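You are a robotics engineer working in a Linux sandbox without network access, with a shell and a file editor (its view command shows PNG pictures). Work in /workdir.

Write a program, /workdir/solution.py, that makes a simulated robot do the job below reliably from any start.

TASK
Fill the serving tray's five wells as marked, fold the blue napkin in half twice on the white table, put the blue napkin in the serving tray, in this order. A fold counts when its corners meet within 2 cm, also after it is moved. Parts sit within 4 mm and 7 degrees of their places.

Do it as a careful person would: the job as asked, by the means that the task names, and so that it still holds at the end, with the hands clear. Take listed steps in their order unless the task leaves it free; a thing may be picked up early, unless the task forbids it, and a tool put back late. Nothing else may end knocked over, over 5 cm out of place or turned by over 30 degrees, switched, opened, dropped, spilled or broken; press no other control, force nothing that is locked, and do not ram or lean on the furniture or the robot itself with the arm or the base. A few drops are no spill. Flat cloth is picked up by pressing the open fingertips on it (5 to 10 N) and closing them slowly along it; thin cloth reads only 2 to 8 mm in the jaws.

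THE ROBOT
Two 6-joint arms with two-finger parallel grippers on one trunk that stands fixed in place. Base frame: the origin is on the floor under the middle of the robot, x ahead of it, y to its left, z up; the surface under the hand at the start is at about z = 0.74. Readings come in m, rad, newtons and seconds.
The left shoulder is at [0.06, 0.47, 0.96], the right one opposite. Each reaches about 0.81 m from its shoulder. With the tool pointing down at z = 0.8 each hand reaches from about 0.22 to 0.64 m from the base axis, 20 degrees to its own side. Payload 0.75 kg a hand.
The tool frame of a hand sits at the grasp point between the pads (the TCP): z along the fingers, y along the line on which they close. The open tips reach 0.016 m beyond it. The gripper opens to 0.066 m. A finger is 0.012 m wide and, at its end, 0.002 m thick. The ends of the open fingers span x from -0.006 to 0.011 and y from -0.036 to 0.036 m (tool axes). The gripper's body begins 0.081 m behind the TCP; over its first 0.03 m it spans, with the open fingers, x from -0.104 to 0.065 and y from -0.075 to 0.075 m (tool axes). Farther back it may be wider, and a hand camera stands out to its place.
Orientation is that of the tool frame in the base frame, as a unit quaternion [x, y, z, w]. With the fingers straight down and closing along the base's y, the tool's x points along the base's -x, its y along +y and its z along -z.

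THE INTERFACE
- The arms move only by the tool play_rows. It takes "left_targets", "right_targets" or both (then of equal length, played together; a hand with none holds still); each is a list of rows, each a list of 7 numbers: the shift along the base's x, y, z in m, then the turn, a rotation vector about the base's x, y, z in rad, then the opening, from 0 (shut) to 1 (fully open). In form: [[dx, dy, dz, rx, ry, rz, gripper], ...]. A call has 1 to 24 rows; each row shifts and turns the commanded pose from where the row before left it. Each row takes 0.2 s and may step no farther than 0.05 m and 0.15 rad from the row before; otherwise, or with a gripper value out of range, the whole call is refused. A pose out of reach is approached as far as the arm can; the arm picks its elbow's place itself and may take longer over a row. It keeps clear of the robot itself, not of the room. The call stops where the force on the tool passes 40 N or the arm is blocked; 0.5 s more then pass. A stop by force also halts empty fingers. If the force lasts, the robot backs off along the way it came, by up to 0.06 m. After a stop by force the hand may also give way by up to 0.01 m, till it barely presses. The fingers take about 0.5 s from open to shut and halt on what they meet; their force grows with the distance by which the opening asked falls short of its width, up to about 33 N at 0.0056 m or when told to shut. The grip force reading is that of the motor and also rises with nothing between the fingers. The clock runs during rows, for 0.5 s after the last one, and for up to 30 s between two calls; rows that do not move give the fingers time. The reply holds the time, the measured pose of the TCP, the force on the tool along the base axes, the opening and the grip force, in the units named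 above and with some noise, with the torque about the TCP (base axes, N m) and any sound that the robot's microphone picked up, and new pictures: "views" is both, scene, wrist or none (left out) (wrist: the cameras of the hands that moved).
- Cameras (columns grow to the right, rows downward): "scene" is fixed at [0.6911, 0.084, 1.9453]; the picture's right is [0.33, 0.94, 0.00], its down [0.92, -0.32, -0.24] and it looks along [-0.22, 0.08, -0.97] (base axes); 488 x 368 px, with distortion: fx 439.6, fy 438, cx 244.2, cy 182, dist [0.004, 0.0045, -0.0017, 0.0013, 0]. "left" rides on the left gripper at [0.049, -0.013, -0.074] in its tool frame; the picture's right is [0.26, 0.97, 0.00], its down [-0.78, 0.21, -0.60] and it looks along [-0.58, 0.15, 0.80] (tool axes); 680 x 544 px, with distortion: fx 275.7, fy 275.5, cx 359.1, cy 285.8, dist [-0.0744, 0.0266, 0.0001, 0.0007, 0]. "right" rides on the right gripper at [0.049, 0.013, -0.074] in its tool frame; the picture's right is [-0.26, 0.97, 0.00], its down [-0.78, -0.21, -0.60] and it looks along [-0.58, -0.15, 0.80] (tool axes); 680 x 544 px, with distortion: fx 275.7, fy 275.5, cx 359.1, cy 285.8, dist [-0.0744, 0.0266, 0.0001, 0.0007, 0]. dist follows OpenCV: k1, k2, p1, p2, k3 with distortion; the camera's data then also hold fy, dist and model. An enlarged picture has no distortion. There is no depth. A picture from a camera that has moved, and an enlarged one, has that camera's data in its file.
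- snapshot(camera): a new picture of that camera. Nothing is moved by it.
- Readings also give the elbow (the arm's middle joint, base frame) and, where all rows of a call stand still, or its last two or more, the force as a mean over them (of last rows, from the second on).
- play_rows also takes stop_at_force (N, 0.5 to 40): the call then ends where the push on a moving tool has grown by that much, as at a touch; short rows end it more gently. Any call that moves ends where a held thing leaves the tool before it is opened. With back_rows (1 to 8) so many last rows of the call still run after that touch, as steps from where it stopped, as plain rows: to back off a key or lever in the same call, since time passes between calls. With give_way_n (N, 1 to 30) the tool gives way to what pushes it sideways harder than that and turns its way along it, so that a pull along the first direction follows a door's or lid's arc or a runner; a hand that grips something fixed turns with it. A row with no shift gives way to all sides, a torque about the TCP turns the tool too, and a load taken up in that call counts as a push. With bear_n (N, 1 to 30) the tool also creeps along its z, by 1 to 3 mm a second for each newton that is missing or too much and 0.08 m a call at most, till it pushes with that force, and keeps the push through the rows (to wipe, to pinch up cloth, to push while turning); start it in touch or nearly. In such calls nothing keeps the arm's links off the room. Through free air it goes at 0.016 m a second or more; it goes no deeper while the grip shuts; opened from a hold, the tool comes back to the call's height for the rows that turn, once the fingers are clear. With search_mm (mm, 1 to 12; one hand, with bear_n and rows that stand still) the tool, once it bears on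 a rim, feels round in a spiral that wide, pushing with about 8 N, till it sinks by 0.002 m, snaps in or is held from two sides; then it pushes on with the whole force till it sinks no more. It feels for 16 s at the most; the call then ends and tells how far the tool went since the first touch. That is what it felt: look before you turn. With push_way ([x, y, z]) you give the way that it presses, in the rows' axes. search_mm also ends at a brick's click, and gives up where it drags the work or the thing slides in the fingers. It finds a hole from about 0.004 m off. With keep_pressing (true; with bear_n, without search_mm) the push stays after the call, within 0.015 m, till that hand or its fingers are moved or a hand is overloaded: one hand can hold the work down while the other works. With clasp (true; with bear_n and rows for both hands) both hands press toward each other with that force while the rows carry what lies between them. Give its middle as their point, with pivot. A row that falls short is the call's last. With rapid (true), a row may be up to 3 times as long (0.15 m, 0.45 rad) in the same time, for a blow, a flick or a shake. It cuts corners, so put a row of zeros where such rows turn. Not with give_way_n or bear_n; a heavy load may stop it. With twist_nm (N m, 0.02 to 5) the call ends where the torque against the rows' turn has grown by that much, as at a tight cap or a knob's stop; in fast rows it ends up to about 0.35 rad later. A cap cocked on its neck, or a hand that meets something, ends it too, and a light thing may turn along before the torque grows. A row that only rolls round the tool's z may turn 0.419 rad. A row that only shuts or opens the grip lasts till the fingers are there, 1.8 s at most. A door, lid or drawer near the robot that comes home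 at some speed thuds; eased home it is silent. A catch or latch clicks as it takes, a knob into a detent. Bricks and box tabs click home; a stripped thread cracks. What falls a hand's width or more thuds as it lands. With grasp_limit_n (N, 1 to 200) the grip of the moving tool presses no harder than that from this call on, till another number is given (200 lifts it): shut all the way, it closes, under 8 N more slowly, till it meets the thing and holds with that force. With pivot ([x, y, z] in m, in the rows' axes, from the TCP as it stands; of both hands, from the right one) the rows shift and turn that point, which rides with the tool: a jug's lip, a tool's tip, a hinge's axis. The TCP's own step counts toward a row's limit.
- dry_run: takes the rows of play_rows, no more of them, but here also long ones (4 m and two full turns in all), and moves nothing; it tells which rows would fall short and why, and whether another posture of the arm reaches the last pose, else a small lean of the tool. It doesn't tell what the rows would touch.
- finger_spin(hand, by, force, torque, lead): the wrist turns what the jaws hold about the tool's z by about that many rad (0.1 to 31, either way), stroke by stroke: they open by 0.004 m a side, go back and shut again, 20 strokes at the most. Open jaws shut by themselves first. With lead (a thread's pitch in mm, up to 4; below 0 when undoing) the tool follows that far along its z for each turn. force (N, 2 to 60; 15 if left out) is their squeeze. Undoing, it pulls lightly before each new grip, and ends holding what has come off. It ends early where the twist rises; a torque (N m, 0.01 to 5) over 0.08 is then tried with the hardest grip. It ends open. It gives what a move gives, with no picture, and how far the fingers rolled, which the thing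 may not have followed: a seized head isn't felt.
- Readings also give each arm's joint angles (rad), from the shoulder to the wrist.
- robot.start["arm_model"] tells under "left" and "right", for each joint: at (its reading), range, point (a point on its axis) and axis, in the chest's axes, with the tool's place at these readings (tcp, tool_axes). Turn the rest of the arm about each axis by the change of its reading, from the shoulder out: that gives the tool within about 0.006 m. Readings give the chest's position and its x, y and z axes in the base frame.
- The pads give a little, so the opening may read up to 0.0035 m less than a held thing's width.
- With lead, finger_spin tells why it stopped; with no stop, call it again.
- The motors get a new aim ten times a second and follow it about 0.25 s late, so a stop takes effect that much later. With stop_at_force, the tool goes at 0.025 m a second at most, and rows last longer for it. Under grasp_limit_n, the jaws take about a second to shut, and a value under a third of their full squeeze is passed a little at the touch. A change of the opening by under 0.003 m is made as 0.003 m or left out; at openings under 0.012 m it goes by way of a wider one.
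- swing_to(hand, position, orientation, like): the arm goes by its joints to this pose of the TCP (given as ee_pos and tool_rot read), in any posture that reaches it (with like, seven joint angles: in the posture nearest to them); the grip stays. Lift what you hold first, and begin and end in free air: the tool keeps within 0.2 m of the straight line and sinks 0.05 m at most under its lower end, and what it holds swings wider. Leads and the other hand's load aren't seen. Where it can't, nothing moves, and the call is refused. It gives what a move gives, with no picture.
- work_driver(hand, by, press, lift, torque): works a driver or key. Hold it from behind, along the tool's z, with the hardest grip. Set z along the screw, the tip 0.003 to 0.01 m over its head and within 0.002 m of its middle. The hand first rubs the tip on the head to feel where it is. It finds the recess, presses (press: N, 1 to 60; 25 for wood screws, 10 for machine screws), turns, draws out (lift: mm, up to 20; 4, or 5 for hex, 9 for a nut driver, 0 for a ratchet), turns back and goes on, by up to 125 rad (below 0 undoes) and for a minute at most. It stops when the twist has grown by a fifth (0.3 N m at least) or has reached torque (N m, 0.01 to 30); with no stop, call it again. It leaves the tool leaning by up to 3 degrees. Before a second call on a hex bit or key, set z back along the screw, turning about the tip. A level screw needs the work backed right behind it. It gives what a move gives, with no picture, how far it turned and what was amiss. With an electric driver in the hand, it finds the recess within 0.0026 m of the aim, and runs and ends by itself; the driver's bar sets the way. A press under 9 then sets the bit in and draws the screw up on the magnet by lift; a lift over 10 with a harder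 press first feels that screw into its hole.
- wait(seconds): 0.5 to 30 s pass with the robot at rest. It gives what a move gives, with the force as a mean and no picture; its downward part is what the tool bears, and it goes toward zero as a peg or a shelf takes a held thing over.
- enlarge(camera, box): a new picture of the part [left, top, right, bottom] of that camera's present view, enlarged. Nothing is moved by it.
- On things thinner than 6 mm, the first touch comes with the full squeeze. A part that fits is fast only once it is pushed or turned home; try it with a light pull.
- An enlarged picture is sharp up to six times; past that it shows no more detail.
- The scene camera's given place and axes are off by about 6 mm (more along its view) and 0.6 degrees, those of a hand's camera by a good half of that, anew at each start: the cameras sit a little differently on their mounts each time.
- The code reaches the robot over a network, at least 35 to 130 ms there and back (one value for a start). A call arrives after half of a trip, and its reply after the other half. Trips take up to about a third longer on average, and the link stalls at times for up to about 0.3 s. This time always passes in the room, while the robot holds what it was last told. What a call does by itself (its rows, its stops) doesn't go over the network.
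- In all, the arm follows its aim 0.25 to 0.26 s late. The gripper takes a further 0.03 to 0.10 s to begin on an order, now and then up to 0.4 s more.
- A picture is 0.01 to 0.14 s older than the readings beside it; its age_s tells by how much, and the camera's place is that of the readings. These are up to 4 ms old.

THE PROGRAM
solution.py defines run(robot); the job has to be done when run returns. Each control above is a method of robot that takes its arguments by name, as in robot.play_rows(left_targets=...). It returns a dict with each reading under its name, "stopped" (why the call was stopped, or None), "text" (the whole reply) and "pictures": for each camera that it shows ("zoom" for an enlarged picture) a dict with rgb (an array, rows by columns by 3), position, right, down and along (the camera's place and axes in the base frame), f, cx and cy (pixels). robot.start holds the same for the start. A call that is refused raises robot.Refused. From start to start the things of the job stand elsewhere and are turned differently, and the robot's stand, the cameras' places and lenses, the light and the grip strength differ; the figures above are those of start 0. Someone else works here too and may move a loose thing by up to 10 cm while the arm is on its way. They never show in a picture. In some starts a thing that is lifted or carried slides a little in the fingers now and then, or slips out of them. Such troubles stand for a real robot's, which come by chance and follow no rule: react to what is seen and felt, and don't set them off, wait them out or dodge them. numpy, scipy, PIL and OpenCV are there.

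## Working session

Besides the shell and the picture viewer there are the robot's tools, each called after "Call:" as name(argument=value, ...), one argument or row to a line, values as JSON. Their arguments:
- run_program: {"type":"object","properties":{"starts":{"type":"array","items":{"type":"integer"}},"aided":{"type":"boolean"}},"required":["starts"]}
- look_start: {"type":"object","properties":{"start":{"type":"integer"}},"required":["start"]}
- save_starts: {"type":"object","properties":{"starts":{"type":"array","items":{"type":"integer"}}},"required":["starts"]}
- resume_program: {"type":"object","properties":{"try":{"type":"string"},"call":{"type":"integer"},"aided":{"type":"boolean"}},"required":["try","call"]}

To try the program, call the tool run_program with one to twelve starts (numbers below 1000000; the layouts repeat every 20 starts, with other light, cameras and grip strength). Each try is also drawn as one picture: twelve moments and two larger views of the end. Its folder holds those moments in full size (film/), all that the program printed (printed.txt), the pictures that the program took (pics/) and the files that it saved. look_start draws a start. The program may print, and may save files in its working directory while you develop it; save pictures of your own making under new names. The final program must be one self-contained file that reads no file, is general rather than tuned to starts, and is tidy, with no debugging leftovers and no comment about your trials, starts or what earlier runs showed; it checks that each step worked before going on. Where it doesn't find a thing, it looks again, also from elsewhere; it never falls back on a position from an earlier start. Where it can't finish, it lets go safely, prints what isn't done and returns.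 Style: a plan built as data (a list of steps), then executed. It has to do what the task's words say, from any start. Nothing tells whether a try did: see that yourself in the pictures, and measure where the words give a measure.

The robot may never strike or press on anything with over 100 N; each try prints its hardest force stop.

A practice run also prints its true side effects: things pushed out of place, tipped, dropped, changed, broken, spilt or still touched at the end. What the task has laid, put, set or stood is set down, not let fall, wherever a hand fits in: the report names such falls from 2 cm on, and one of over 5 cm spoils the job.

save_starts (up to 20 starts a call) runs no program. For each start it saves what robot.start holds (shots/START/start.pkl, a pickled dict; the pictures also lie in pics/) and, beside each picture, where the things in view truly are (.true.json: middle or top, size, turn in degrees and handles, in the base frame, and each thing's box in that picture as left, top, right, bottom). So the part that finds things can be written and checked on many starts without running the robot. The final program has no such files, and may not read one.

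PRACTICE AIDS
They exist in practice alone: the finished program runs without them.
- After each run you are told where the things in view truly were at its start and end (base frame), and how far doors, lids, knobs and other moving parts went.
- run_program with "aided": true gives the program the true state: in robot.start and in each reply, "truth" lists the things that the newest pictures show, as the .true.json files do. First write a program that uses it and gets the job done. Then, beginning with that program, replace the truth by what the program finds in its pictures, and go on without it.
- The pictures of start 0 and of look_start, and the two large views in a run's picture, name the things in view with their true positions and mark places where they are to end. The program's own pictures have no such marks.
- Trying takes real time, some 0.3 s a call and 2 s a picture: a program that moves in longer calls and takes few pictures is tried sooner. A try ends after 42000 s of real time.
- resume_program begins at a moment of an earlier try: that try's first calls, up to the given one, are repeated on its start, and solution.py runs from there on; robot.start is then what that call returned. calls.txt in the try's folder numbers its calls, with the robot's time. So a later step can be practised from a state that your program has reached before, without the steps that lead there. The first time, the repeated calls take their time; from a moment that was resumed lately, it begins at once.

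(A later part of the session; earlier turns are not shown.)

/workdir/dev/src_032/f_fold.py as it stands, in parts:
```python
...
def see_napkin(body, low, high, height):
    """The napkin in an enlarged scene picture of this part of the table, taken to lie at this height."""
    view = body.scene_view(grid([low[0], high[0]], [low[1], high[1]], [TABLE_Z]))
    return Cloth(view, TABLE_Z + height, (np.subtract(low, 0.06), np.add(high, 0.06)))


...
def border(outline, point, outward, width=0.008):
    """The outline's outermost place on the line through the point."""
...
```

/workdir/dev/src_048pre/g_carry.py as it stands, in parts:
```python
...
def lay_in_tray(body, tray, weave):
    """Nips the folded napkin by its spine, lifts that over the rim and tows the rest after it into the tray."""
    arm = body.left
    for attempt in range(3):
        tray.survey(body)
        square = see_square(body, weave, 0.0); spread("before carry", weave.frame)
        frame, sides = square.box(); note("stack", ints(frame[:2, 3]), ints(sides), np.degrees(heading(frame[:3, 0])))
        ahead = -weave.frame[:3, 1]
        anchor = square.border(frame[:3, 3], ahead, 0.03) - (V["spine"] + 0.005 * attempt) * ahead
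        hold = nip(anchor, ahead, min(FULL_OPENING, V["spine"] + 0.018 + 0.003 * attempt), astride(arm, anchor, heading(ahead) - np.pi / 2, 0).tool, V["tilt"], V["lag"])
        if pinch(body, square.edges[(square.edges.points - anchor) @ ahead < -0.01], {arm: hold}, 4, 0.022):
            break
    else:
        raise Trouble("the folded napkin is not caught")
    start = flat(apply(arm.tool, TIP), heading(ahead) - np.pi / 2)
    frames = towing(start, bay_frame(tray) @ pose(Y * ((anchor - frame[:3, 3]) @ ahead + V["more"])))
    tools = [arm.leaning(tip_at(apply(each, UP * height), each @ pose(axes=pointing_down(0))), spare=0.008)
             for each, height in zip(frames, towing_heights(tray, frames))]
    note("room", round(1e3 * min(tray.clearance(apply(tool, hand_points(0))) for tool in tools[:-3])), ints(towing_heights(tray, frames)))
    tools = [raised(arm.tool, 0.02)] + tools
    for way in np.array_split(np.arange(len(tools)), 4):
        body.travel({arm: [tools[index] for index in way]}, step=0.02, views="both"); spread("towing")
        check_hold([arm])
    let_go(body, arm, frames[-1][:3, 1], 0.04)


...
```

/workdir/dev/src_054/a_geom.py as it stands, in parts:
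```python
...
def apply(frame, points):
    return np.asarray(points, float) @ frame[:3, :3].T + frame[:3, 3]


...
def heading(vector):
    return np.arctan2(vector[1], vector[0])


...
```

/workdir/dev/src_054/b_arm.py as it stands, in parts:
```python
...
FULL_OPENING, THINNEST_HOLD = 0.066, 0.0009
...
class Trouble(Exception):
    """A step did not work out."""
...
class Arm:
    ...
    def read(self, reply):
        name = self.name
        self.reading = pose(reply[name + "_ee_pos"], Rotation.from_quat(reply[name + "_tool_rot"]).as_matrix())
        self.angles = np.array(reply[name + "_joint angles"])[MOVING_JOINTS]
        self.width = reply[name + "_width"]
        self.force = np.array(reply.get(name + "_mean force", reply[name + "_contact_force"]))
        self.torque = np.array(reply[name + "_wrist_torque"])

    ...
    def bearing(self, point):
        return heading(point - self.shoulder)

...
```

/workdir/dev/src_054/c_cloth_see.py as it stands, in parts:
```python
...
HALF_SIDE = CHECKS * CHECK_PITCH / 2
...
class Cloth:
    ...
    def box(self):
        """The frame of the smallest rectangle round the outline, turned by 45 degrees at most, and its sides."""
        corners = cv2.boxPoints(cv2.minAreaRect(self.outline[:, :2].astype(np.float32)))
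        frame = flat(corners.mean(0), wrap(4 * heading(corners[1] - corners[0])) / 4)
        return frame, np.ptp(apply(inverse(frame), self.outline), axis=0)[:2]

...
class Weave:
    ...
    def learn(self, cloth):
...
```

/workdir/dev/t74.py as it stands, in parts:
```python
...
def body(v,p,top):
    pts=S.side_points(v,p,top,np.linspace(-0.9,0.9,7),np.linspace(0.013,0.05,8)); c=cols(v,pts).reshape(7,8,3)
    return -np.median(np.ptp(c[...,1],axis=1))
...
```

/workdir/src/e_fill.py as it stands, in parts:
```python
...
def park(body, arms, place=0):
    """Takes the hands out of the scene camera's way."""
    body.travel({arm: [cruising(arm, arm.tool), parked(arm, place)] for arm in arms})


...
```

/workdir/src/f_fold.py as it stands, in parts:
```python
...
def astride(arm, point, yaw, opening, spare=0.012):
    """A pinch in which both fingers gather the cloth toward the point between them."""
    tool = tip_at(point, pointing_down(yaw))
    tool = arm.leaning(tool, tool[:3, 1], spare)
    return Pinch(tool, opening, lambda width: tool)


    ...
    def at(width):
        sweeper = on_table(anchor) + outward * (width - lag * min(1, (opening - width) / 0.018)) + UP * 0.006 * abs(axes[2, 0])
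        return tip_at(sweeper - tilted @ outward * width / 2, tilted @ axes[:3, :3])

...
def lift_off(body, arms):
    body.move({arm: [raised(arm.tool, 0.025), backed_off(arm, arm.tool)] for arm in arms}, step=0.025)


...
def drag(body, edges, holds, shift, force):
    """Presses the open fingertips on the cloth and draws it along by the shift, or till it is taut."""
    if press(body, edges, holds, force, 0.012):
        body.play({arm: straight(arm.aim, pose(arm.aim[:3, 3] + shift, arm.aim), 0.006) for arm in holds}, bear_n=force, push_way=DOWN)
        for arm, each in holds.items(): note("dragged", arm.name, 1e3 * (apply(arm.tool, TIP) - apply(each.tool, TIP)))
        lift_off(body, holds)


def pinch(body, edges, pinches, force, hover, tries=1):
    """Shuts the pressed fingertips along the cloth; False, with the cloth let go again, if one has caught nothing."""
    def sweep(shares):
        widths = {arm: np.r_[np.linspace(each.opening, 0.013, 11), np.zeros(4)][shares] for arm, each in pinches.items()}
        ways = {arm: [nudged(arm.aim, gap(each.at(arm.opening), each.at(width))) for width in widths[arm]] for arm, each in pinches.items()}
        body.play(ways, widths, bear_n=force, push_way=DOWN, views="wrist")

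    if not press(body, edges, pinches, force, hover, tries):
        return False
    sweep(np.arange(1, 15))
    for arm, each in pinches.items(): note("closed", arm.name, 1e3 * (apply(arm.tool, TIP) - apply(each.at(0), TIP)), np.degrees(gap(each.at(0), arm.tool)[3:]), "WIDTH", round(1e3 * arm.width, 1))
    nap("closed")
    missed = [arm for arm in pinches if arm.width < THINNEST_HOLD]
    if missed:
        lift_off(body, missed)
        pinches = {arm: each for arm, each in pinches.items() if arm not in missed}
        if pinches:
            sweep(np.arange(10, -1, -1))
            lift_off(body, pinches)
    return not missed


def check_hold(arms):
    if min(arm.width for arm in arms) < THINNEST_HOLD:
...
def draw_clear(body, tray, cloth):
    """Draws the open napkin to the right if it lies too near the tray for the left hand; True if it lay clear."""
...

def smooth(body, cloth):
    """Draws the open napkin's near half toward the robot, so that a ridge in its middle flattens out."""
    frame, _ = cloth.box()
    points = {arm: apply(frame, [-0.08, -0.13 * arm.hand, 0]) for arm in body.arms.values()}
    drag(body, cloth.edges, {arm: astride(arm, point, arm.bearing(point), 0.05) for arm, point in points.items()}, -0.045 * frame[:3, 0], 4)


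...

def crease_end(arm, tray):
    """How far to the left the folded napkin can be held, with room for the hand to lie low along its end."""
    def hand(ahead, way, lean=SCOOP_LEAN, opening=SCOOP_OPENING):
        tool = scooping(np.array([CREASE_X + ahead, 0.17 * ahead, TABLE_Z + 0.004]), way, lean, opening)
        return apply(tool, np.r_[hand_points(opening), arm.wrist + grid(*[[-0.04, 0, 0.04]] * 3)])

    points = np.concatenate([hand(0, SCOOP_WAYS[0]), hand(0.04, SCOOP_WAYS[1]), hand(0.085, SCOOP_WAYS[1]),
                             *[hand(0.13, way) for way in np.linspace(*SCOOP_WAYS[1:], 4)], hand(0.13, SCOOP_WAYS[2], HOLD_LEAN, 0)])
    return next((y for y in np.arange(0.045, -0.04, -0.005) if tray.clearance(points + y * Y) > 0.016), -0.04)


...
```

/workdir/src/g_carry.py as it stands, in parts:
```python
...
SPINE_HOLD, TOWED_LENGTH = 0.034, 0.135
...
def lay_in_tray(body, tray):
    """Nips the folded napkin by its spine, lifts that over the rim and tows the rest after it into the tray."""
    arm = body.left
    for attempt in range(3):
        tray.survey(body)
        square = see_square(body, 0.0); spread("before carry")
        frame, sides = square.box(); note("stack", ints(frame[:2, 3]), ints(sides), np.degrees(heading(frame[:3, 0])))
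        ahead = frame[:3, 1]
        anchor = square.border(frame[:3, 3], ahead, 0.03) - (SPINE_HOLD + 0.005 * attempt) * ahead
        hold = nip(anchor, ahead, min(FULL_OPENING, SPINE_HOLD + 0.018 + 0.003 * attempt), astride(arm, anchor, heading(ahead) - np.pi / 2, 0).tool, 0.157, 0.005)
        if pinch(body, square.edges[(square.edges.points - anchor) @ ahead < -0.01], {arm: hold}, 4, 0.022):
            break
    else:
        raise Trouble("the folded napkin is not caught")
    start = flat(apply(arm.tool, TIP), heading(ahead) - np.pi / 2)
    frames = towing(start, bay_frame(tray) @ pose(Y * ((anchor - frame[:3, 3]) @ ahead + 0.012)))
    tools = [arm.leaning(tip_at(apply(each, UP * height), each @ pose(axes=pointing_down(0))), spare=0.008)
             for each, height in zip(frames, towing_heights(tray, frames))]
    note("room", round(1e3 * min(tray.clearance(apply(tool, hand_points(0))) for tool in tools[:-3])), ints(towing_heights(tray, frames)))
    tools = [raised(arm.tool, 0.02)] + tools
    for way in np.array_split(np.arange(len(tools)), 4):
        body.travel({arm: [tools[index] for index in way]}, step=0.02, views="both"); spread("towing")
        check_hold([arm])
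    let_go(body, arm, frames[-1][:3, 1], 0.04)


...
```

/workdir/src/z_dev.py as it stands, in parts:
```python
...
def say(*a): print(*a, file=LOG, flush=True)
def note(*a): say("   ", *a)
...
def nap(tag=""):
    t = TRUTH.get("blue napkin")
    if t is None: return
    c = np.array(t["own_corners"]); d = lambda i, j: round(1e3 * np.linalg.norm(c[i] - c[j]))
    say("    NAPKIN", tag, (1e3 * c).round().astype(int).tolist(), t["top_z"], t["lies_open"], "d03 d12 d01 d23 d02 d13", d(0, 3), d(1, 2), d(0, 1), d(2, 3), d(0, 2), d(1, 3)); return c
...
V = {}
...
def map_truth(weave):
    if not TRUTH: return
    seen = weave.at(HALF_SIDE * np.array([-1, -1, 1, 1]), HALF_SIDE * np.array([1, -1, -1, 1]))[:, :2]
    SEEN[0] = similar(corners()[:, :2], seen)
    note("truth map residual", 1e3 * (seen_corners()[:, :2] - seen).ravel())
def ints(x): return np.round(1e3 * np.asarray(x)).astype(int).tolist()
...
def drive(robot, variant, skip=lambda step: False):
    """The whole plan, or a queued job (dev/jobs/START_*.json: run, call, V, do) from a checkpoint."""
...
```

```bash
cd /workdir && python3 - <<'EOF'
p='src/f_fold.py'; s=open(p).read()
s=s.replace('''def pinch(body, edges, pinches, force, hover, tries=1):
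    """Shuts the pressed fingertips along the cloth; False, with the cloth let go again, if one has caught nothing."""''','''def pinch(body, edges, pinches, force, hover, tries=1, is_sound=lambda: True):
    """Shuts the pressed fingertips along the cloth; False, with the cloth let go again, if the hold is empty or not sound."""''')
s=s.replace('''    if missed:
        lift_off(body, missed)
        pinches = {arm: each for arm, each in pinches.items() if arm not in missed}
        if pinches:
            sweep(np.arange(10, -1, -1))
            lift_off(body, pinches)
    return not missed
''','''    if missed:
        lift_off(body, missed)
    elif is_sound():
        return True
    pinches = {arm: each for arm, each in pinches.items() if arm not in missed}
    if pinches:
        sweep(np.arange(10, -1, -1)); nap("undone")
        lift_off(body, pinches)
    return False
''')
a=s.index('def smooth(body, cloth):'); b=s.index('def crease_end(arm, tray):')
s=s[:a]+'''def side_lengths(cloth, frame):
    """How long the open napkin is along its left and its right side."""
    ends = [[cloth.border(apply(frame, [0.1 * way, side, 0]), way * frame[:3, 0], 0.01) for way in (-1, 1)] for side in (0.155, -0.155)]
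    return np.array([np.linalg.norm(far - near) for near, far in ends])


def smooth(body, cloth):
    """Draws the open napkin's near half toward the robot, so that a ridge in its middle flattens out."""
    frame, _ = cloth.box()
    points = {arm: apply(frame, [-0.09, -0.145 * arm.hand, 0]) for arm in body.arms.values()}
    way = 2 * HALF_SIDE + 0.015 - side_lengths(cloth, frame).min()
    drag(body, cloth.edges, {arm: astride(arm, point, arm.bearing(point), 0.05) for arm, point in points.items()}, -way * frame[:3, 0], 4); nap("smoothed")


def take_sides(body, tray, weave):
    """Pinches the open napkin at the middles of its left and right side; returns the two pinches."""
    def gathered_evenly():
        """A border that has been drawn in under the fingers would make one layer shorter than the other."""
        with suppress(Trouble):
            drawn_in = lengths - side_lengths(see_napkin(body, 0.0015), cloth.box()[0]); say("GATHERED", ints(lengths), ints(drawn_in))
            if V.pop("redo", 0): return False  #D
            return attempt > 6 or drawn_in.max() < 0.049
        return True

    for attempt in range(12):
        park(body, body.arms.values(), attempt % 2)
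        try:
            cloth = see_napkin(body, 0.0015)
            if attempt < 3 and not draw_clear(body, tray, cloth):
                continue
            lengths = side_lengths(cloth, cloth.box()[0]); say("LENGTHS", ints(lengths))
            if lengths.min() < 2 * HALF_SIDE - 0.01 - 0.001 * attempt:
                smooth(body, cloth)
                continue
            weave.learn(cloth); map_truth(weave)
        except Trouble as t:
            note("take_sides", t)
            continue
        points = {body.left: weave.at(0, HALF_SIDE - V["ldepth"]), body.right: weave.at(0, V["rdepth"] - HALF_SIDE)}
        V["ldepth"] = min(V["ldepth"], 0.023)  #D
        line = points[body.left] - points[body.right]
        pinches = {arm: astride(arm, point, heading(line * arm.hand), 0.047) for arm, point in points.items()}
        if pinch(body, cloth.edges, pinches, 4, 0.01, 4, gathered_evenly):
            return pinches
    raise Trouble("the open napkin is not found or not caught")


'''+s[b:]
open(p,'w').write(s)
p='src/g_carry.py'; s=open(p).read()
s=s.replace('(SPINE_HOLD + 0.005 * attempt)','(V["spine"] + 0.005 * attempt)').replace('min(FULL_OPENING, SPINE_HOLD + 0.018','min(FULL_OPENING, V["spine"] + 0.018')
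open(p,'w').write(s)
EOF
echo '{"ldepth":0.023,"rdepth":0.018,"spine":0.032}' > dev/V.json
cat > dev/e25.py <<'EOF'
def trial(robot): drive(robot, lambda s: {"spine": (0.032, 0.029)[s % 2], "redo": s % 3 == 0, "ldepth": 0.031 if s % 3 == 1 else 0.023})
EOF
dev/build.sh dev/e25.py; python3 dev/sum.py 056 'NOT SEATED|stopped|in hand' 202,207 | cut -c1-220 | grep -B3 "NOT SEATED\|stopped"
```

```text
built
   in hand 0.77 0.79 [  0.    0.    0.1 -13.7 -12.6   2.7]
   in hand 0.78 0.8 [  0.    0.    0.1 -13.6 -12.7   2.7]
   in hand 0.78 0.79 [ 0.   0.   0.1 -4.5 -4.3  0.9]
   [53] t=108.9 (165) | l [709.7 223.3 859.6] e[ 0.6 -0.3 22.4] F[-5.  3. -1.] w24.6 stops so far: 1, the hardest at 40 N stopped in row 13 (left hand): the force on the tool passed its limit at 40 N (the readings are fr
   NOT SEATED an arm was stopped on its way (stopped in row 13 (left hand): the force on the tool passed its limit at 40 N (the readings are from after the stop); the commanded pose is now the measured one)
--
   in hand 0.61 0.69 [ 0.   0.   0.9 19.9 30.  -4.3]
   in hand 0.6 0.68 [-0.1  0.1  0.9 15.8 23.8 -3.4]
   in hand 0.6 0.67 [-0.1  0.1  0.9 15.6 23.9 -3.3]
   NOT SEATED the juice glass is caught on the rim
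--
   in hand 0.75 0.75 [ 0.   0.  -0.2 -3.7  5.1  0.2]
   in hand 0.74 0.75 [ 0.   0.  -0.2 -3.7  5.1  0.2]
   in hand 0.53 0.78 [  0.1   0.1   0.1 -44.5  60.3   2. ]
   NOT SEATED the dip pot or the tray has moved
--
   in hand 0.63 0.71 [  1.   -0.2   1.8 -12.6 -53.5  -1.7]
   in hand 0.63 0.7 [  0.9  -0.2   1.6  -8.5 -36.5  -1.2]
   in hand 0.35 0.67 [  -1.6    0.4    2.9  -38.2 -164.3   -5.4]
   NOT SEATED the dip pot or the tray has moved
--
   in hand 0.7 0.72 [ 0.1 -0.2  0.   0.   0.   0. ]
   in hand 0.62 0.64 [ 0.1 -0.2  0.   0.   0.   0. ]
   in hand 0.68 0.7 [0.1 0.  0.  0.  0.  0. ]
   NOT SEATED the pepper shaker is caught on the rim
```

Call:
run_program(
  starts=[212,213,214,215,216,217,218,219,220,221,222,226],
  aided=true,
)

```text
start 212: the program ran to its end; ended at 282 s after 159 calls; force stops 0; side effects: none; picture: runs/057_start212/film.png
truly, at the start (base frame, m): serving tray middle [0.477, 0.351, 0.756], turned -92.0 degrees; juice glass middle [0.464, 0.266, 0.786], turned -92.0 degrees; green dip pot middle [0.37, 0.315, 0.769], turned -92.0 degrees; yellow butter pot middle [0.374, 0.415, 0.767], turned -92.0 degrees; white salt shaker middle [0.47, 0.446, 0.773], turned -92.0 degrees; black pepper shaker middle [0.467, 0.361, 0.773], turned -92.0 degrees; blue napkin middle [0.453, -0.127, 0.74], its own corners [[0.232, 0.016, 0.741], [0.311, -0.338, 0.741], [0.664, -0.266, 0.741], [0.585, 0.088, 0.741]], 100% lying open; white table top [0.52, 0.08, 0.74], turned -90.0 degrees; serving tray top [0.435, 0.353, 0.746], turned -92.0 degrees
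truly, at the end (base frame, m): serving tray middle [0.477, 0.351, 0.756], turned -92.0 degrees; juice glass middle [0.609, 0.458, 0.798], turned -68.0 degrees; green dip pot middle [0.608, 0.389, 0.781], turned -91.0 degrees; yellow butter pot middle [0.605, 0.326, 0.779], turned -93.0 degrees; white salt shaker middle [0.601, 0.274, 0.785], turned -104.0 degrees; black pepper shaker middle [0.599, 0.225, 0.785], turned -115.0 degrees; blue napkin middle [0.43, 0.345, 0.749], its own corners [[0.514, 0.256, 0.749], [0.51, 0.254, 0.747], [0.509, 0.252, 0.748], [0.506, 0.257, 0.749]], 26% lying open; white table top [0.52, 0.08, 0.74], turned -90.0 degrees; serving tray top [0.435, 0.353, 0.746], turned -92.0 degrees; red screw cap middle [0.28, -0.478, 0.757], turned 0.0 degrees; yellow screw cap middle [0.28, -0.543, 0.757], turned 0.0 degrees; white dripper middle [0.355, -0.503, 0.76], turned 0.0 degrees; blue screw cap middle [0.28, -0.608, 0.757], turned 0.0 degrees; white dripper middle [0.355, -0.551, 0.76], turned 0.0 degrees; white dripper middle [0.355, -0.599, 0.76], turned 0.0 degrees; dripper stand middle [0.355, -0.575, 0.748], turned -90.0 degrees

start 213: the program ran to its end; ended at 332 s after 168 calls; force stops 0; side effects: none; picture: runs/057_start213/film.png
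truly, at the start (base frame, m): serving tray middle [0.611, 0.399, 0.756], turned 2.0 degrees; juice glass middle [0.696, 0.392, 0.786], turned 2.0 degrees; green dip pot middle [0.655, 0.296, 0.769], turned 2.0 degrees; yellow butter pot middle [0.555, 0.292, 0.767], turned 2.0 degrees; white salt shaker middle [0.516, 0.385, 0.773], turned 2.0 degrees; black pepper shaker middle [0.601, 0.388, 0.773], turned 2.0 degrees; blue napkin middle [0.434, -0.015, 0.74], its own corners [[0.254, 0.178, 0.741], [0.245, -0.185, 0.741], [0.605, -0.201, 0.741], [0.614, 0.162, 0.741]], 100% lying open; white table top [0.52, 0.18, 0.74], turned -90.0 degrees; serving tray top [0.612, 0.357, 0.746], turned 2.0 degrees
truly, at the end (base frame, m): serving tray middle [0.611, 0.399, 0.756], turned 2.0 degrees; juice glass middle [0.492, 0.522, 0.798], turned -3.0 degrees; green dip pot middle [0.562, 0.525, 0.781], turned 42.0 degrees; yellow butter pot middle [0.626, 0.528, 0.779], turned 25.0 degrees; white salt shaker middle [0.678, 0.529, 0.785], turned 15.0 degrees; black pepper shaker middle [0.726, 0.532, 0.785], turned 14.0 degrees; blue napkin middle [0.606, 0.362, 0.75], its own corners [[0.706, 0.281, 0.748], [0.697, 0.287, 0.747], [0.695, 0.287, 0.748], [0.695, 0.279, 0.748]], 25% lying open; white table top [0.52, 0.18, 0.74], turned -90.0 degrees; serving tray top [0.612, 0.357, 0.746], turned 2.0 degrees; blue screw cap middle [0.28, -0.508, 0.757], turned 0.0 degrees; green screw cap middle [0.28, -0.573, 0.757], turned 0.0 degrees; yellow screw cap middle [0.28, -0.443, 0.757], turned 0.0 degrees; white dripper middle [0.355, -0.499, 0.76], turned 0.0 degrees; white dripper middle [0.355, -0.547, 0.76], turned 0.0 degrees; white dripper middle [0.355, -0.451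, 0.76], turned 0.0 degrees; red screw cap middle [0.28, -0.378, 0.757], turned 0.0 degrees

start 214: the program ran to its end; ended at 666 s after 351 calls; force stops 0; side effects: none; picture: runs/057_start214/film.png
truly, at the start (base frame, m): serving tray middle [0.528, 0.38, 0.756], turned -174.0 degrees; juice glass middle [0.442, 0.38, 0.786], turned -174.0 degrees; green dip pot middle [0.476, 0.48, 0.769], turned -174.0 degrees; yellow butter pot middle [0.576, 0.491, 0.767], turned -174.0 degrees; white salt shaker middle [0.621, 0.4, 0.773], turned -174.0 degrees; black pepper shaker middle [0.537, 0.391, 0.773], turned -174.0 degrees; blue napkin middle [0.434, -0.046, 0.74], its own corners [[0.232, 0.123, 0.741], [0.268, -0.239, 0.741], [0.627, -0.209, 0.741], [0.59, 0.152, 0.741]], 100% lying open; white table top [0.52, 0.13, 0.74], turned -90.0 degrees; serving tray top [0.523, 0.421, 0.746], turned -174.0 degrees
truly, at the end (base frame, m): serving tray middle [0.528, 0.38, 0.756], turned -174.0 degrees; juice glass middle [0.653, 0.264, 0.798], turned 120.0 degrees; green dip pot middle [0.584, 0.258, 0.781], turned 151.0 degrees; yellow butter pot middle [0.521, 0.25, 0.779], turned 162.0 degrees; white salt shaker middle [0.47, 0.246, 0.785], turned 161.0 degrees; black pepper shaker middle [0.42, 0.24, 0.785], turned 162.0 degrees; blue napkin middle [0.488, 0.419, 0.75], its own corners [[0.579, 0.428, 0.75], [0.579, 0.335, 0.747], [0.583, 0.336, 0.747], [0.582, 0.351, 0.749]], 27% lying open; white table top [0.52, 0.13, 0.74], turned -90.0 degrees; serving tray top [0.523, 0.421, 0.746], turned -174.0 degrees; yellow screw cap middle [0.28, -0.493, 0.757], turned 0.0 degrees; blue screw cap middle [0.28, -0.558, 0.757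], turned 0.0 degrees; red screw cap middle [0.28, -0.428, 0.757], turned 0.0 degrees; white dripper middle [0.355, -0.501, 0.76], turned 0.0 degrees; white dripper middle [0.355, -0.549, 0.76], turned 0.0 degrees; white dripper middle [0.355, -0.453, 0.76], turned 0.0 degrees; green screw cap middle [0.28, -0.623, 0.757], turned 0.0 degrees
Trying again: the juice glass or the tray has moved.
Trying again: the juice glass is caught on the rim.
Trying again: the juice glass is caught on the rim.
Trying again: the juice glass or the tray has moved.

start 215: the program ran to its end; ended at 349 s after 169 calls; force stops 0; side effects: tt napkin on the floor; picture: runs/057_start215/film.png
truly, at the start (base frame, m): serving tray middle [0.538, 0.354, 0.756], turned 87.0 degrees; juice glass middle [0.553, 0.438, 0.786], turned 87.0 degrees; green dip pot middle [0.645, 0.388, 0.769], turned 87.0 degrees; yellow butter pot middle [0.639, 0.288, 0.767], turned 87.0 degrees; white salt shaker middle [0.543, 0.258, 0.773], turned 87.0 degrees; black pepper shaker middle [0.547, 0.343, 0.773], turned 87.0 degrees; blue napkin middle [0.495, -0.02, 0.74], its own corners [[0.311, 0.169, 0.741], [0.309, -0.194, 0.741], [0.67, -0.203, 0.741], [0.672, 0.161, 0.741]], 100% lying open; white table top [0.57, 0.13, 0.74], turned -90.0 degrees; serving tray top [0.579, 0.351, 0.746], turned 87.0 degrees
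truly, at the end (base frame, m): serving tray middle [0.538, 0.354, 0.756], turned 87.0 degrees; juice glass middle [0.403, 0.248, 0.798], turned 51.0 degrees; green dip pot middle [0.409, 0.318, 0.781], turned 64.0 degrees; yellow butter pot middle [0.411, 0.382, 0.779], turned 101.0 degrees; white salt shaker middle [0.413, 0.434, 0.785], turned 112.0 degrees; black pepper shaker middle [0.418, 0.481, 0.785], turned 112.0 degrees; blue napkin middle [0.26, -0.019, 0.016], its own corners [[0.265, 0.125, 0.001], [0.279, -0.208, 0.006], [0.262, -0.16, 0.028], [0.272, 0.178, 0.001]], 19% lying open; white table top [0.57, 0.13, 0.74], turned -90.0 degrees; serving tray top [0.579, 0.351, 0.746], turned 87.0 degrees; green screw cap middle [0.33, -0.623, 0.757], turned 0.0 degrees; blue screw cap middle [0.33, -0.558, 0.757], turned 0.0 degrees; green-label bottle middle [0.385, -0.74, 0.798], turned -94.0 degrees; yellow screw cap middle [0.33, -0.493, 0.757], turned 0.0 degrees; white dripper middle [0.405, -0.597, 0.76], turned 0.0 degrees; blue-label bottle middle [0.385, -0.825, 0.798], turned -92.0 degrees; white dripper middle [0.405, -0.549, 0.76], turned 0.0 degrees

start 216: the program ran to its end; ended at 363 s after 207 calls; force stops 0; side effects: none; picture: runs/057_start216/film.png
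truly, at the start (base frame, m): serving tray middle [0.528, 0.376, 0.756], turned -81.0 degrees; juice glass middle [0.53, 0.291, 0.786], turned -81.0 degrees; green dip pot middle [0.43, 0.321, 0.769], turned -81.0 degrees; yellow butter pot middle [0.415, 0.42, 0.767], turned -81.0 degrees; white salt shaker middle [0.504, 0.469, 0.773], turned -81.0 degrees; black pepper shaker middle [0.516, 0.385, 0.773], turned -81.0 degrees; blue napkin middle [0.451, -0.076, 0.74], its own corners [[0.287, 0.13, 0.741], [0.25, -0.231, 0.741], [0.607, -0.275, 0.741], [0.644, 0.086, 0.741]], 100% lying open; white table top [0.52, 0.13, 0.74], turned -90.0 degrees; serving tray top [0.487, 0.37, 0.746], turned -81.0 degrees
truly, at the end (base frame, m): serving tray middle [0.528, 0.376, 0.756], turned -81.0 degrees; juice glass middle [0.637, 0.506, 0.798], turned -57.0 degrees; green dip pot middle [0.649, 0.438, 0.781], turned -84.0 degrees; yellow butter pot middle [0.657, 0.375, 0.779], turned 52.0 degrees; white salt shaker middle [0.664, 0.324, 0.785], turned -128.0 degrees; black pepper shaker middle [0.671, 0.275, 0.785], turned -56.0 degrees; blue napkin middle [0.453, 0.005, 0.745], its own corners [[0.51, 0.013, 0.767], [0.545, -0.056, 0.741], [0.547, -0.058, 0.742], [0.554, -0.068, 0.741]], 27% lying open; white table top [0.52, 0.13, 0.74], turned -90.0 degrees; serving tray top [0.487, 0.37, 0.746], turned -81.0 degrees; yellow screw cap middle [0.28, -0.493, 0.757], turned 0.0 degrees; red screw cap middle [0.28, -0.428, 0.757], turned 0.0 degrees; blue screw cap middle [0.28, -0.558, 0.757], turned 0.0 degrees; white dripper middle [0.355, -0.501, 0.76], turned 0.0 degrees; white dripper middle [0.355, -0.453, 0.76], turned 0.0 degrees; white dripper middle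 [0.355, -0.549, 0.76], turned 0.0 degrees; dripper stand middle [0.355, -0.525, 0.748], turned -90.0 degrees
Trying again: the pepper shaker is caught on the rim.

start 217: the program ran to its end; ended at 383 s after 206 calls; force stops 0; side effects: none; picture: runs/057_start217/film.png
truly, at the start (base frame, m): serving tray middle [0.561, 0.351, 0.756], turned 78.0 degrees; juice glass middle [0.588, 0.432, 0.786], turned 78.0 degrees; green dip pot middle [0.672, 0.369, 0.769], turned 78.0 degrees; yellow butter pot middle [0.652, 0.271, 0.767], turned 78.0 degrees; white salt shaker middle [0.552, 0.256, 0.773], turned 78.0 degrees; black pepper shaker middle [0.569, 0.339, 0.773], turned 78.0 degrees; blue napkin middle [0.495, -0.02, 0.74], its own corners [[0.311, 0.169, 0.741], [0.309, -0.194, 0.741], [0.67, -0.203, 0.741], [0.672, 0.161, 0.741]], 100% lying open; white table top [0.57, 0.13, 0.74], turned -90.0 degrees; serving tray top [0.602, 0.343, 0.746], turned 78.0 degrees
truly, at the end (base frame, m): serving tray middle [0.562, 0.351, 0.756], turned 78.0 degrees; juice glass middle [0.413, 0.267, 0.798], turned 54.0 degrees; green dip pot middle [0.428, 0.334, 0.781], turned -9.0 degrees; yellow butter pot middle [0.44, 0.396, 0.779], turned 92.0 degrees; white salt shaker middle [0.453, 0.448, 0.785], turned 103.0 degrees; black pepper shaker middle [0.463, 0.494, 0.785], turned 174.0 degrees; blue napkin middle [0.608, 0.338, 0.749], its own corners [[0.68, 0.238, 0.749], [0.681, 0.239, 0.747], [0.679, 0.237, 0.747], [0.669, 0.241, 0.748]], 27% lying open; white table top [0.57, 0.13, 0.74], turned -90.0 degrees; serving tray top [0.603, 0.343, 0.746], turned 78.0 degrees; yellow screw cap middle [0.33, -0.493, 0.757],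 turned 0.0 degrees; blue screw cap middle [0.33, -0.558, 0.757], turned 0.0 degrees; red screw cap middle [0.33, -0.428, 0.757], turned 0.0 degrees; green screw cap middle [0.33, -0.623, 0.757], turned 0.0 degrees; white dripper middle [0.405, -0.501, 0.76], turned 0.0 degrees; white dripper middle [0.405, -0.549, 0.76], turned 0.0 degrees; white dripper middle [0.405, -0.453, 0.76], turned 0.0 degrees
Trying again: the dip pot or the tray has moved.
Trying again: the pepper shaker or the tray has moved.

start 218: the program ran to its end; ended at 271 s after 149 calls; force stops 0; side effects: none; picture: runs/057_start218/film.png
truly, at the start (base frame, m): serving tray middle [0.462, 0.382, 0.756], turned -13.0 degrees; juice glass middle [0.543, 0.354, 0.786], turned -13.0 degrees; green dip pot middle [0.478, 0.271, 0.769], turned -13.0 degrees; yellow butter pot middle [0.381, 0.293, 0.767], turned -13.0 degrees; white salt shaker middle [0.367, 0.393, 0.773], turned -13.0 degrees; black pepper shaker middle [0.45, 0.374, 0.773], turned -13.0 degrees; blue napkin middle [0.491, -0.081, 0.74], its own corners [[0.293, 0.093, 0.741], [0.32, -0.269, 0.741], [0.679, -0.249, 0.741], [0.652, 0.113, 0.741]], 100% lying open; white table top [0.57, 0.13, 0.74], turned -90.0 degrees; serving tray top [0.453, 0.342, 0.746], turned -13.0 degrees
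truly, at the end (base frame, m): serving tray middle [0.462, 0.382, 0.756], turned -13.0 degrees; juice glass middle [0.38, 0.531, 0.798], turned 13.0 degrees; green dip pot middle [0.448, 0.517, 0.781], turned 49.0 degrees; yellow butter pot middle [0.509, 0.503, 0.779], turned 25.0 degrees; white salt shaker middle [0.559, 0.491, 0.785], turned 13.0 degrees; black pepper shaker middle [0.609, 0.482, 0.785], turned -10.0 degrees; blue napkin middle [0.448, 0.337, 0.749], its own corners [[0.518, 0.234, 0.747], [0.511, 0.233, 0.747], [0.512, 0.233, 0.748], [0.505, 0.232, 0.749]], 27% lying open; white table top [0.57, 0.13, 0.74], turned -90.0 degrees; serving tray top [0.453, 0.342, 0.746], turned -13.0 degrees; yellow screw cap middle [0.33, -0.493, 0.757], turned 0.0 degrees; blue screw cap middle [0.33, -0.558, 0.757], turned 0.0 degrees; red screw cap middle [0.33, -0.428, 0.757], turned 0.0 degrees; green screw cap middle [0.33, -0.623, 0.757], turned 0.0 degrees; white dripper middle [0.405, -0.549, 0.76], turned 0.0 degrees; dripper stand middle [0.405, -0.525, 0.748], turned -90.0 degrees; white dripper middle [0.405, -0.597, 0.76], turned 0.0 degrees

start 219: the program ran to its end; ended at 353 s after 172 calls; force stops 0; side effects: none; picture: runs/057_start219/film.png
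truly, at the start (base frame, m): serving tray middle [0.567, 0.369, 0.756], turned 71.0 degrees; juice glass middle [0.604, 0.446, 0.786], turned 71.0 degrees; green dip pot middle [0.679, 0.372, 0.769], turned 71.0 degrees; yellow butter pot middle [0.646, 0.278, 0.767], turned 71.0 degrees; white salt shaker middle [0.545, 0.276, 0.773], turned 71.0 degrees; black pepper shaker middle [0.573, 0.356, 0.773], turned 71.0 degrees; blue napkin middle [0.527, -0.059, 0.74], its own corners [[0.355, 0.141, 0.741], [0.331, -0.221, 0.741], [0.69, -0.252, 0.741], [0.714, 0.11, 0.741]], 100% lying open; white table top [0.57, 0.13, 0.74], turned -90.0 degrees; serving tray top [0.606, 0.356, 0.746], turned 71.0 degrees
truly, at the end (base frame, m): serving tray middle [0.567, 0.369, 0.756], turned 71.0 degrees; juice glass middle [0.409, 0.306, 0.798], turned 47.0 degrees; green dip pot middle [0.432, 0.37, 0.781], turned 26.0 degrees; yellow butter pot middle [0.452, 0.43, 0.779], turned 98.0 degrees; white salt shaker middle [0.471, 0.48, 0.785], turned 96.0 degrees; black pepper shaker middle [0.485, 0.525, 0.785], turned 84.0 degrees; blue napkin middle [0.597, 0.351, 0.75], its own corners [[0.664, 0.248, 0.753], [0.628, 0.239, 0.747], [0.649, 0.242, 0.747], [0.641, 0.234, 0.748]], 27% lying open; white table top [0.57, 0.13, 0.74], turned -90.0 degrees; serving tray top [0.606, 0.356, 0.746], turned 71.0 degrees; yellow screw cap middle [0.33, -0.493, 0.757], turned 0.0 degrees; red screw cap middle [0.33, -0.428, 0.757], turned 0.0 degrees; blue screw cap middle [0.33, -0.558, 0.757], turned 0.0 degrees; green screw cap middle [0.33, -0.623, 0.757], turned 0.0 degrees; white dripper middle [0.405, -0.501, 0.76], turned 0.0 degrees; white dripper middle [0.405, -0.549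, 0.76], turned 0.0 degrees; dripper stand middle [0.405, -0.525, 0.748], turned -90.0 degrees

start 220: the program ran to its end; ended at 407 s after 208 calls; force stops 0; side effects: none; picture: runs/057_start220/film.png
truly, at the start (base frame, m): serving tray middle [0.568, 0.34, 0.756], turned 86.0 degrees; juice glass middle [0.585, 0.424, 0.786], turned 86.0 degrees; green dip pot middle [0.676, 0.372, 0.769], turned 86.0 degrees; yellow butter pot middle [0.668, 0.272, 0.767], turned 86.0 degrees; white salt shaker middle [0.571, 0.245, 0.773], turned 86.0 degrees; black pepper shaker middle [0.578, 0.329, 0.773], turned 86.0 degrees; blue napkin middle [0.445, -0.02, 0.74], its own corners [[0.261, 0.169, 0.741], [0.259, -0.194, 0.741], [0.62, -0.203, 0.741], [0.622, 0.161, 0.741]], 100% lying open; white table top [0.52, 0.13, 0.74], turned -90.0 degrees; serving tray top [0.61, 0.337, 0.746], turned 86.0 degrees
truly, at the end (base frame, m): serving tray middle [0.568, 0.34, 0.756], turned 86.0 degrees; juice glass middle [0.433, 0.238, 0.798], turned 60.0 degrees; green dip pot middle [0.438, 0.308, 0.781], turned 50.0 degrees; yellow butter pot middle [0.442, 0.37, 0.779], turned 123.0 degrees; white salt shaker middle [0.447, 0.424, 0.785], turned 110.0 degrees; black pepper shaker middle [0.448, 0.47, 0.785], turned 156.0 degrees; blue napkin middle [0.617, 0.329, 0.749], its own corners [[0.704, 0.245, 0.749], [0.706, 0.244, 0.747], [0.704, 0.242, 0.747], [0.697, 0.246, 0.748]], 26% lying open; white table top [0.52, 0.13, 0.74], turned -90.0 degrees; serving tray top [0.61, 0.337, 0.746], turned 86.0 degrees; yellow screw cap middle [0.28, -0.493, 0.757], turned 0.0 degrees; red screw cap middle [0.28, -0.428, 0.757], turned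 0.0 degrees; blue screw cap middle [0.28, -0.558, 0.757], turned 0.0 degrees; white dripper middle [0.355, -0.501, 0.76], turned 0.0 degrees; white dripper middle [0.355, -0.453, 0.76], turned 0.0 degrees; white dripper middle [0.355, -0.549, 0.76], turned 0.0 degrees; dripper stand middle [0.355, -0.525, 0.748], turned -90.0 degrees
Trying again: an arm was stopped on its way (stopped in row 8 (left hand): the held thing left the tool; the commanded pose is now the measured one).
The pepper shaker has fallen over.
The pepper shaker has fallen over.
The pepper shaker has fallen over.

start 221: the program ran to its end; ended at 387 s after 198 calls; force stops 0; side effects: none; picture: runs/057_start221/film.png
truly, at the start (base frame, m): serving tray middle [0.503, 0.396, 0.756], turned -98.0 degrees; juice glass middle [0.481, 0.313, 0.786], turned -98.0 degrees; green dip pot middle [0.393, 0.371, 0.769], turned -98.0 degrees; yellow butter pot middle [0.407, 0.47, 0.767], turned -98.0 degrees; white salt shaker middle [0.506, 0.492, 0.773], turned -98.0 degrees; black pepper shaker middle [0.494, 0.407, 0.773], turned -98.0 degrees; blue napkin middle [0.485, -0.081, 0.74], its own corners [[0.329, 0.131, 0.741], [0.28, -0.227, 0.741], [0.633, -0.286, 0.741], [0.685, 0.074, 0.741]], 100% lying open; white table top [0.52, 0.13, 0.74], turned -90.0 degrees; serving tray top [0.462, 0.402, 0.746], turned -98.0 degrees
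truly, at the end (base frame, m): serving tray middle [0.505, 0.396, 0.756], turned -98.0 degrees; juice glass middle [0.648, 0.488, 0.798], turned -40.0 degrees; green dip pot middle [0.638, 0.421, 0.781], turned 36.0 degrees; yellow butter pot middle [0.629, 0.358, 0.779], turned 143.0 degrees; white salt shaker middle [0.621, 0.306, 0.785], turned -108.0 degrees; black pepper shaker middle [0.615, 0.259, 0.785], turned -105.0 degrees; blue napkin middle [0.457, 0.397, 0.749], its own corners [[0.533, 0.303, 0.749], [0.519, 0.292, 0.747], [0.519, 0.288, 0.748], [0.524, 0.304, 0.749]], 27% lying open; white table top [0.52, 0.13, 0.74], turned -90.0 degrees; serving tray top [0.463, 0.402, 0.746], turned -98.0 degrees; yellow screw cap middle [0.28, -0.493, 0.757], turned 0.0 degrees; blue screw cap middle [0.28, -0.558, 0.757], turned 0.0 degrees; red screw cap middle [0.28, -0.428, 0.757], turned 0.0 degrees; white dripper middle [0.355, -0.501, 0.76], turned 0.0 degrees; white dripper middle [0.355, -0.549, 0.76], turned 0.0 degrees; white dripper middle [0.355, -0.453, 0.76], turned 0.0 degrees; green screw cap middle [0.28, -0.623, 0.757], turned 0.0 degrees
Trying again: the butter pot or the tray has moved.
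Trying again: an arm was stopped on its way (stopped in row 5 (left hand): the held thing left the tool; the commanded pose is now the measured one).

start 222: the program ran to its end; ended at 346 s after 198 calls; force stops 0; side effects: none; picture: runs/057_start222/film.png
truly, at the start (base frame, m): serving tray middle [0.565, 0.343, 0.756], turned -88.0 degrees; juice glass middle [0.557, 0.258, 0.786], turned -88.0 degrees; green dip pot middle [0.461, 0.3, 0.769], turned -88.0 degrees; yellow butter pot middle [0.458, 0.4, 0.767], turned -88.0 degrees; white salt shaker middle [0.552, 0.438, 0.773], turned -88.0 degrees; black pepper shaker middle [0.554, 0.353, 0.773], turned -88.0 degrees; blue napkin middle [0.442, -0.074, 0.74], its own corners [[0.27, 0.125, 0.741], [0.247, -0.237, 0.741], [0.606, -0.266, 0.741], [0.628, 0.096, 0.741]], 100% lying open; white table top [0.52, 0.13, 0.74], turned -90.0 degrees; serving tray top [0.523, 0.342, 0.746], turned -88.0 degrees
truly, at the end (base frame, m): serving tray middle [0.565, 0.343, 0.756], turned -88.0 degrees; juice glass middle [0.689, 0.46, 0.798], turned -78.0 degrees; green dip pot middle [0.692, 0.39, 0.781], turned -113.0 degrees; yellow butter pot middle [0.693, 0.328, 0.779], turned 57.0 degrees; white salt shaker middle [0.694, 0.274, 0.785], turned -104.0 degrees; black pepper shaker middle [0.695, 0.227, 0.785], turned -57.0 degrees; blue napkin middle [0.521, 0.334, 0.75], its own corners [[0.613, 0.253, 0.749], [0.612, 0.253, 0.747], [0.611, 0.251, 0.747], [0.604, 0.252, 0.748]], 26% lying open; white table top [0.52, 0.13, 0.74], turned -90.0 degrees; serving tray top [0.523, 0.342, 0.746], turned -88.0 degrees; yellow screw cap middle [0.28, -0.493, 0.757], turned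 0.0 degrees; blue screw cap middle [0.28, -0.558, 0.757], turned 0.0 degrees; red screw cap middle [0.28, -0.428, 0.757], turned 0.0 degrees; white dripper middle [0.355, -0.501, 0.76], turned 0.0 degrees; white dripper middle [0.355, -0.453, 0.76], turned 0.0 degrees; white dripper middle [0.355, -0.549, 0.76], turned 0.0 degrees; green screw cap middle [0.28, -0.623, 0.757], turned 0.0 degrees
Trying again: the pepper shaker is caught on the rim.

start 226: the program ran to its end; ended at 319 s after 176 calls; force stops 0; side effects: none; picture: runs/057_start226/film.png
truly, at the start (base frame, m): serving tray middle [0.495, 0.377, 0.756], turned -93.0 degrees; juice glass middle [0.481, 0.293, 0.786], turned -93.0 degrees; green dip pot middle [0.388, 0.342, 0.769], turned -93.0 degrees; yellow butter pot middle [0.392, 0.442, 0.767], turned -93.0 degrees; white salt shaker middle [0.489, 0.472, 0.773], turned -93.0 degrees; black pepper shaker middle [0.485, 0.387, 0.773], turned -93.0 degrees; blue napkin middle [0.468, 0.057, 0.741], its own corners [[0.271, 0.231, 0.741], [0.298, -0.131, 0.741], [0.656, -0.11, 0.741], [0.628, 0.22, 0.777]], 100% lying open; white table top [0.52, 0.18, 0.74], turned -90.0 degrees; serving tray top [0.453, 0.379, 0.746], turned -93.0 degrees; red screw cap middle [0.28, -0.378, 0.757], turned 0.0 degrees; white dripper middle [0.355, -0.403, 0.76], turned 0.0 degrees
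truly, at the end (base frame, m): serving tray middle [0.495, 0.377, 0.756], turned -93.0 degrees; juice glass middle [0.627, 0.483, 0.798], turned -69.0 degrees; green dip pot middle [0.626, 0.414, 0.781], turned -93.0 degrees; yellow butter pot middle [0.622, 0.35, 0.779], turned -83.0 degrees; white salt shaker middle [0.62, 0.298, 0.785], turned -105.0 degrees; black pepper shaker middle [0.615, 0.25, 0.785], turned -116.0 degrees; blue napkin middle [0.45, 0.372, 0.75], its own corners [[0.54, 0.283, 0.747], [0.53, 0.28, 0.747], [0.53, 0.281, 0.748], [0.52, 0.281, 0.749]], 27% lying open; white table top [0.52, 0.18, 0.74], turned -90.0 degrees; serving tray top [0.453, 0.379, 0.746], turned -93.0 degrees; blue screw cap middle [0.28, -0.508, 0.757], turned 0.0 degrees; yellow screw cap middle [0.28, -0.443, 0.757], turned 0.0 degrees; green screw cap middle [0.28, -0.573, 0.757], turned 0.0 degrees; white dripper middle [0.355, -0.499, 0.76], turned 0.0 degrees; red screw cap middle [0.28, -0.378, 0.757], turned 0.0 degrees; white dripper middle [0.355, -0.547, 0.76], turned 0.0 degrees; dripper stand middle [0.355, -0.475, 0.748], turned -90.0 degrees
```

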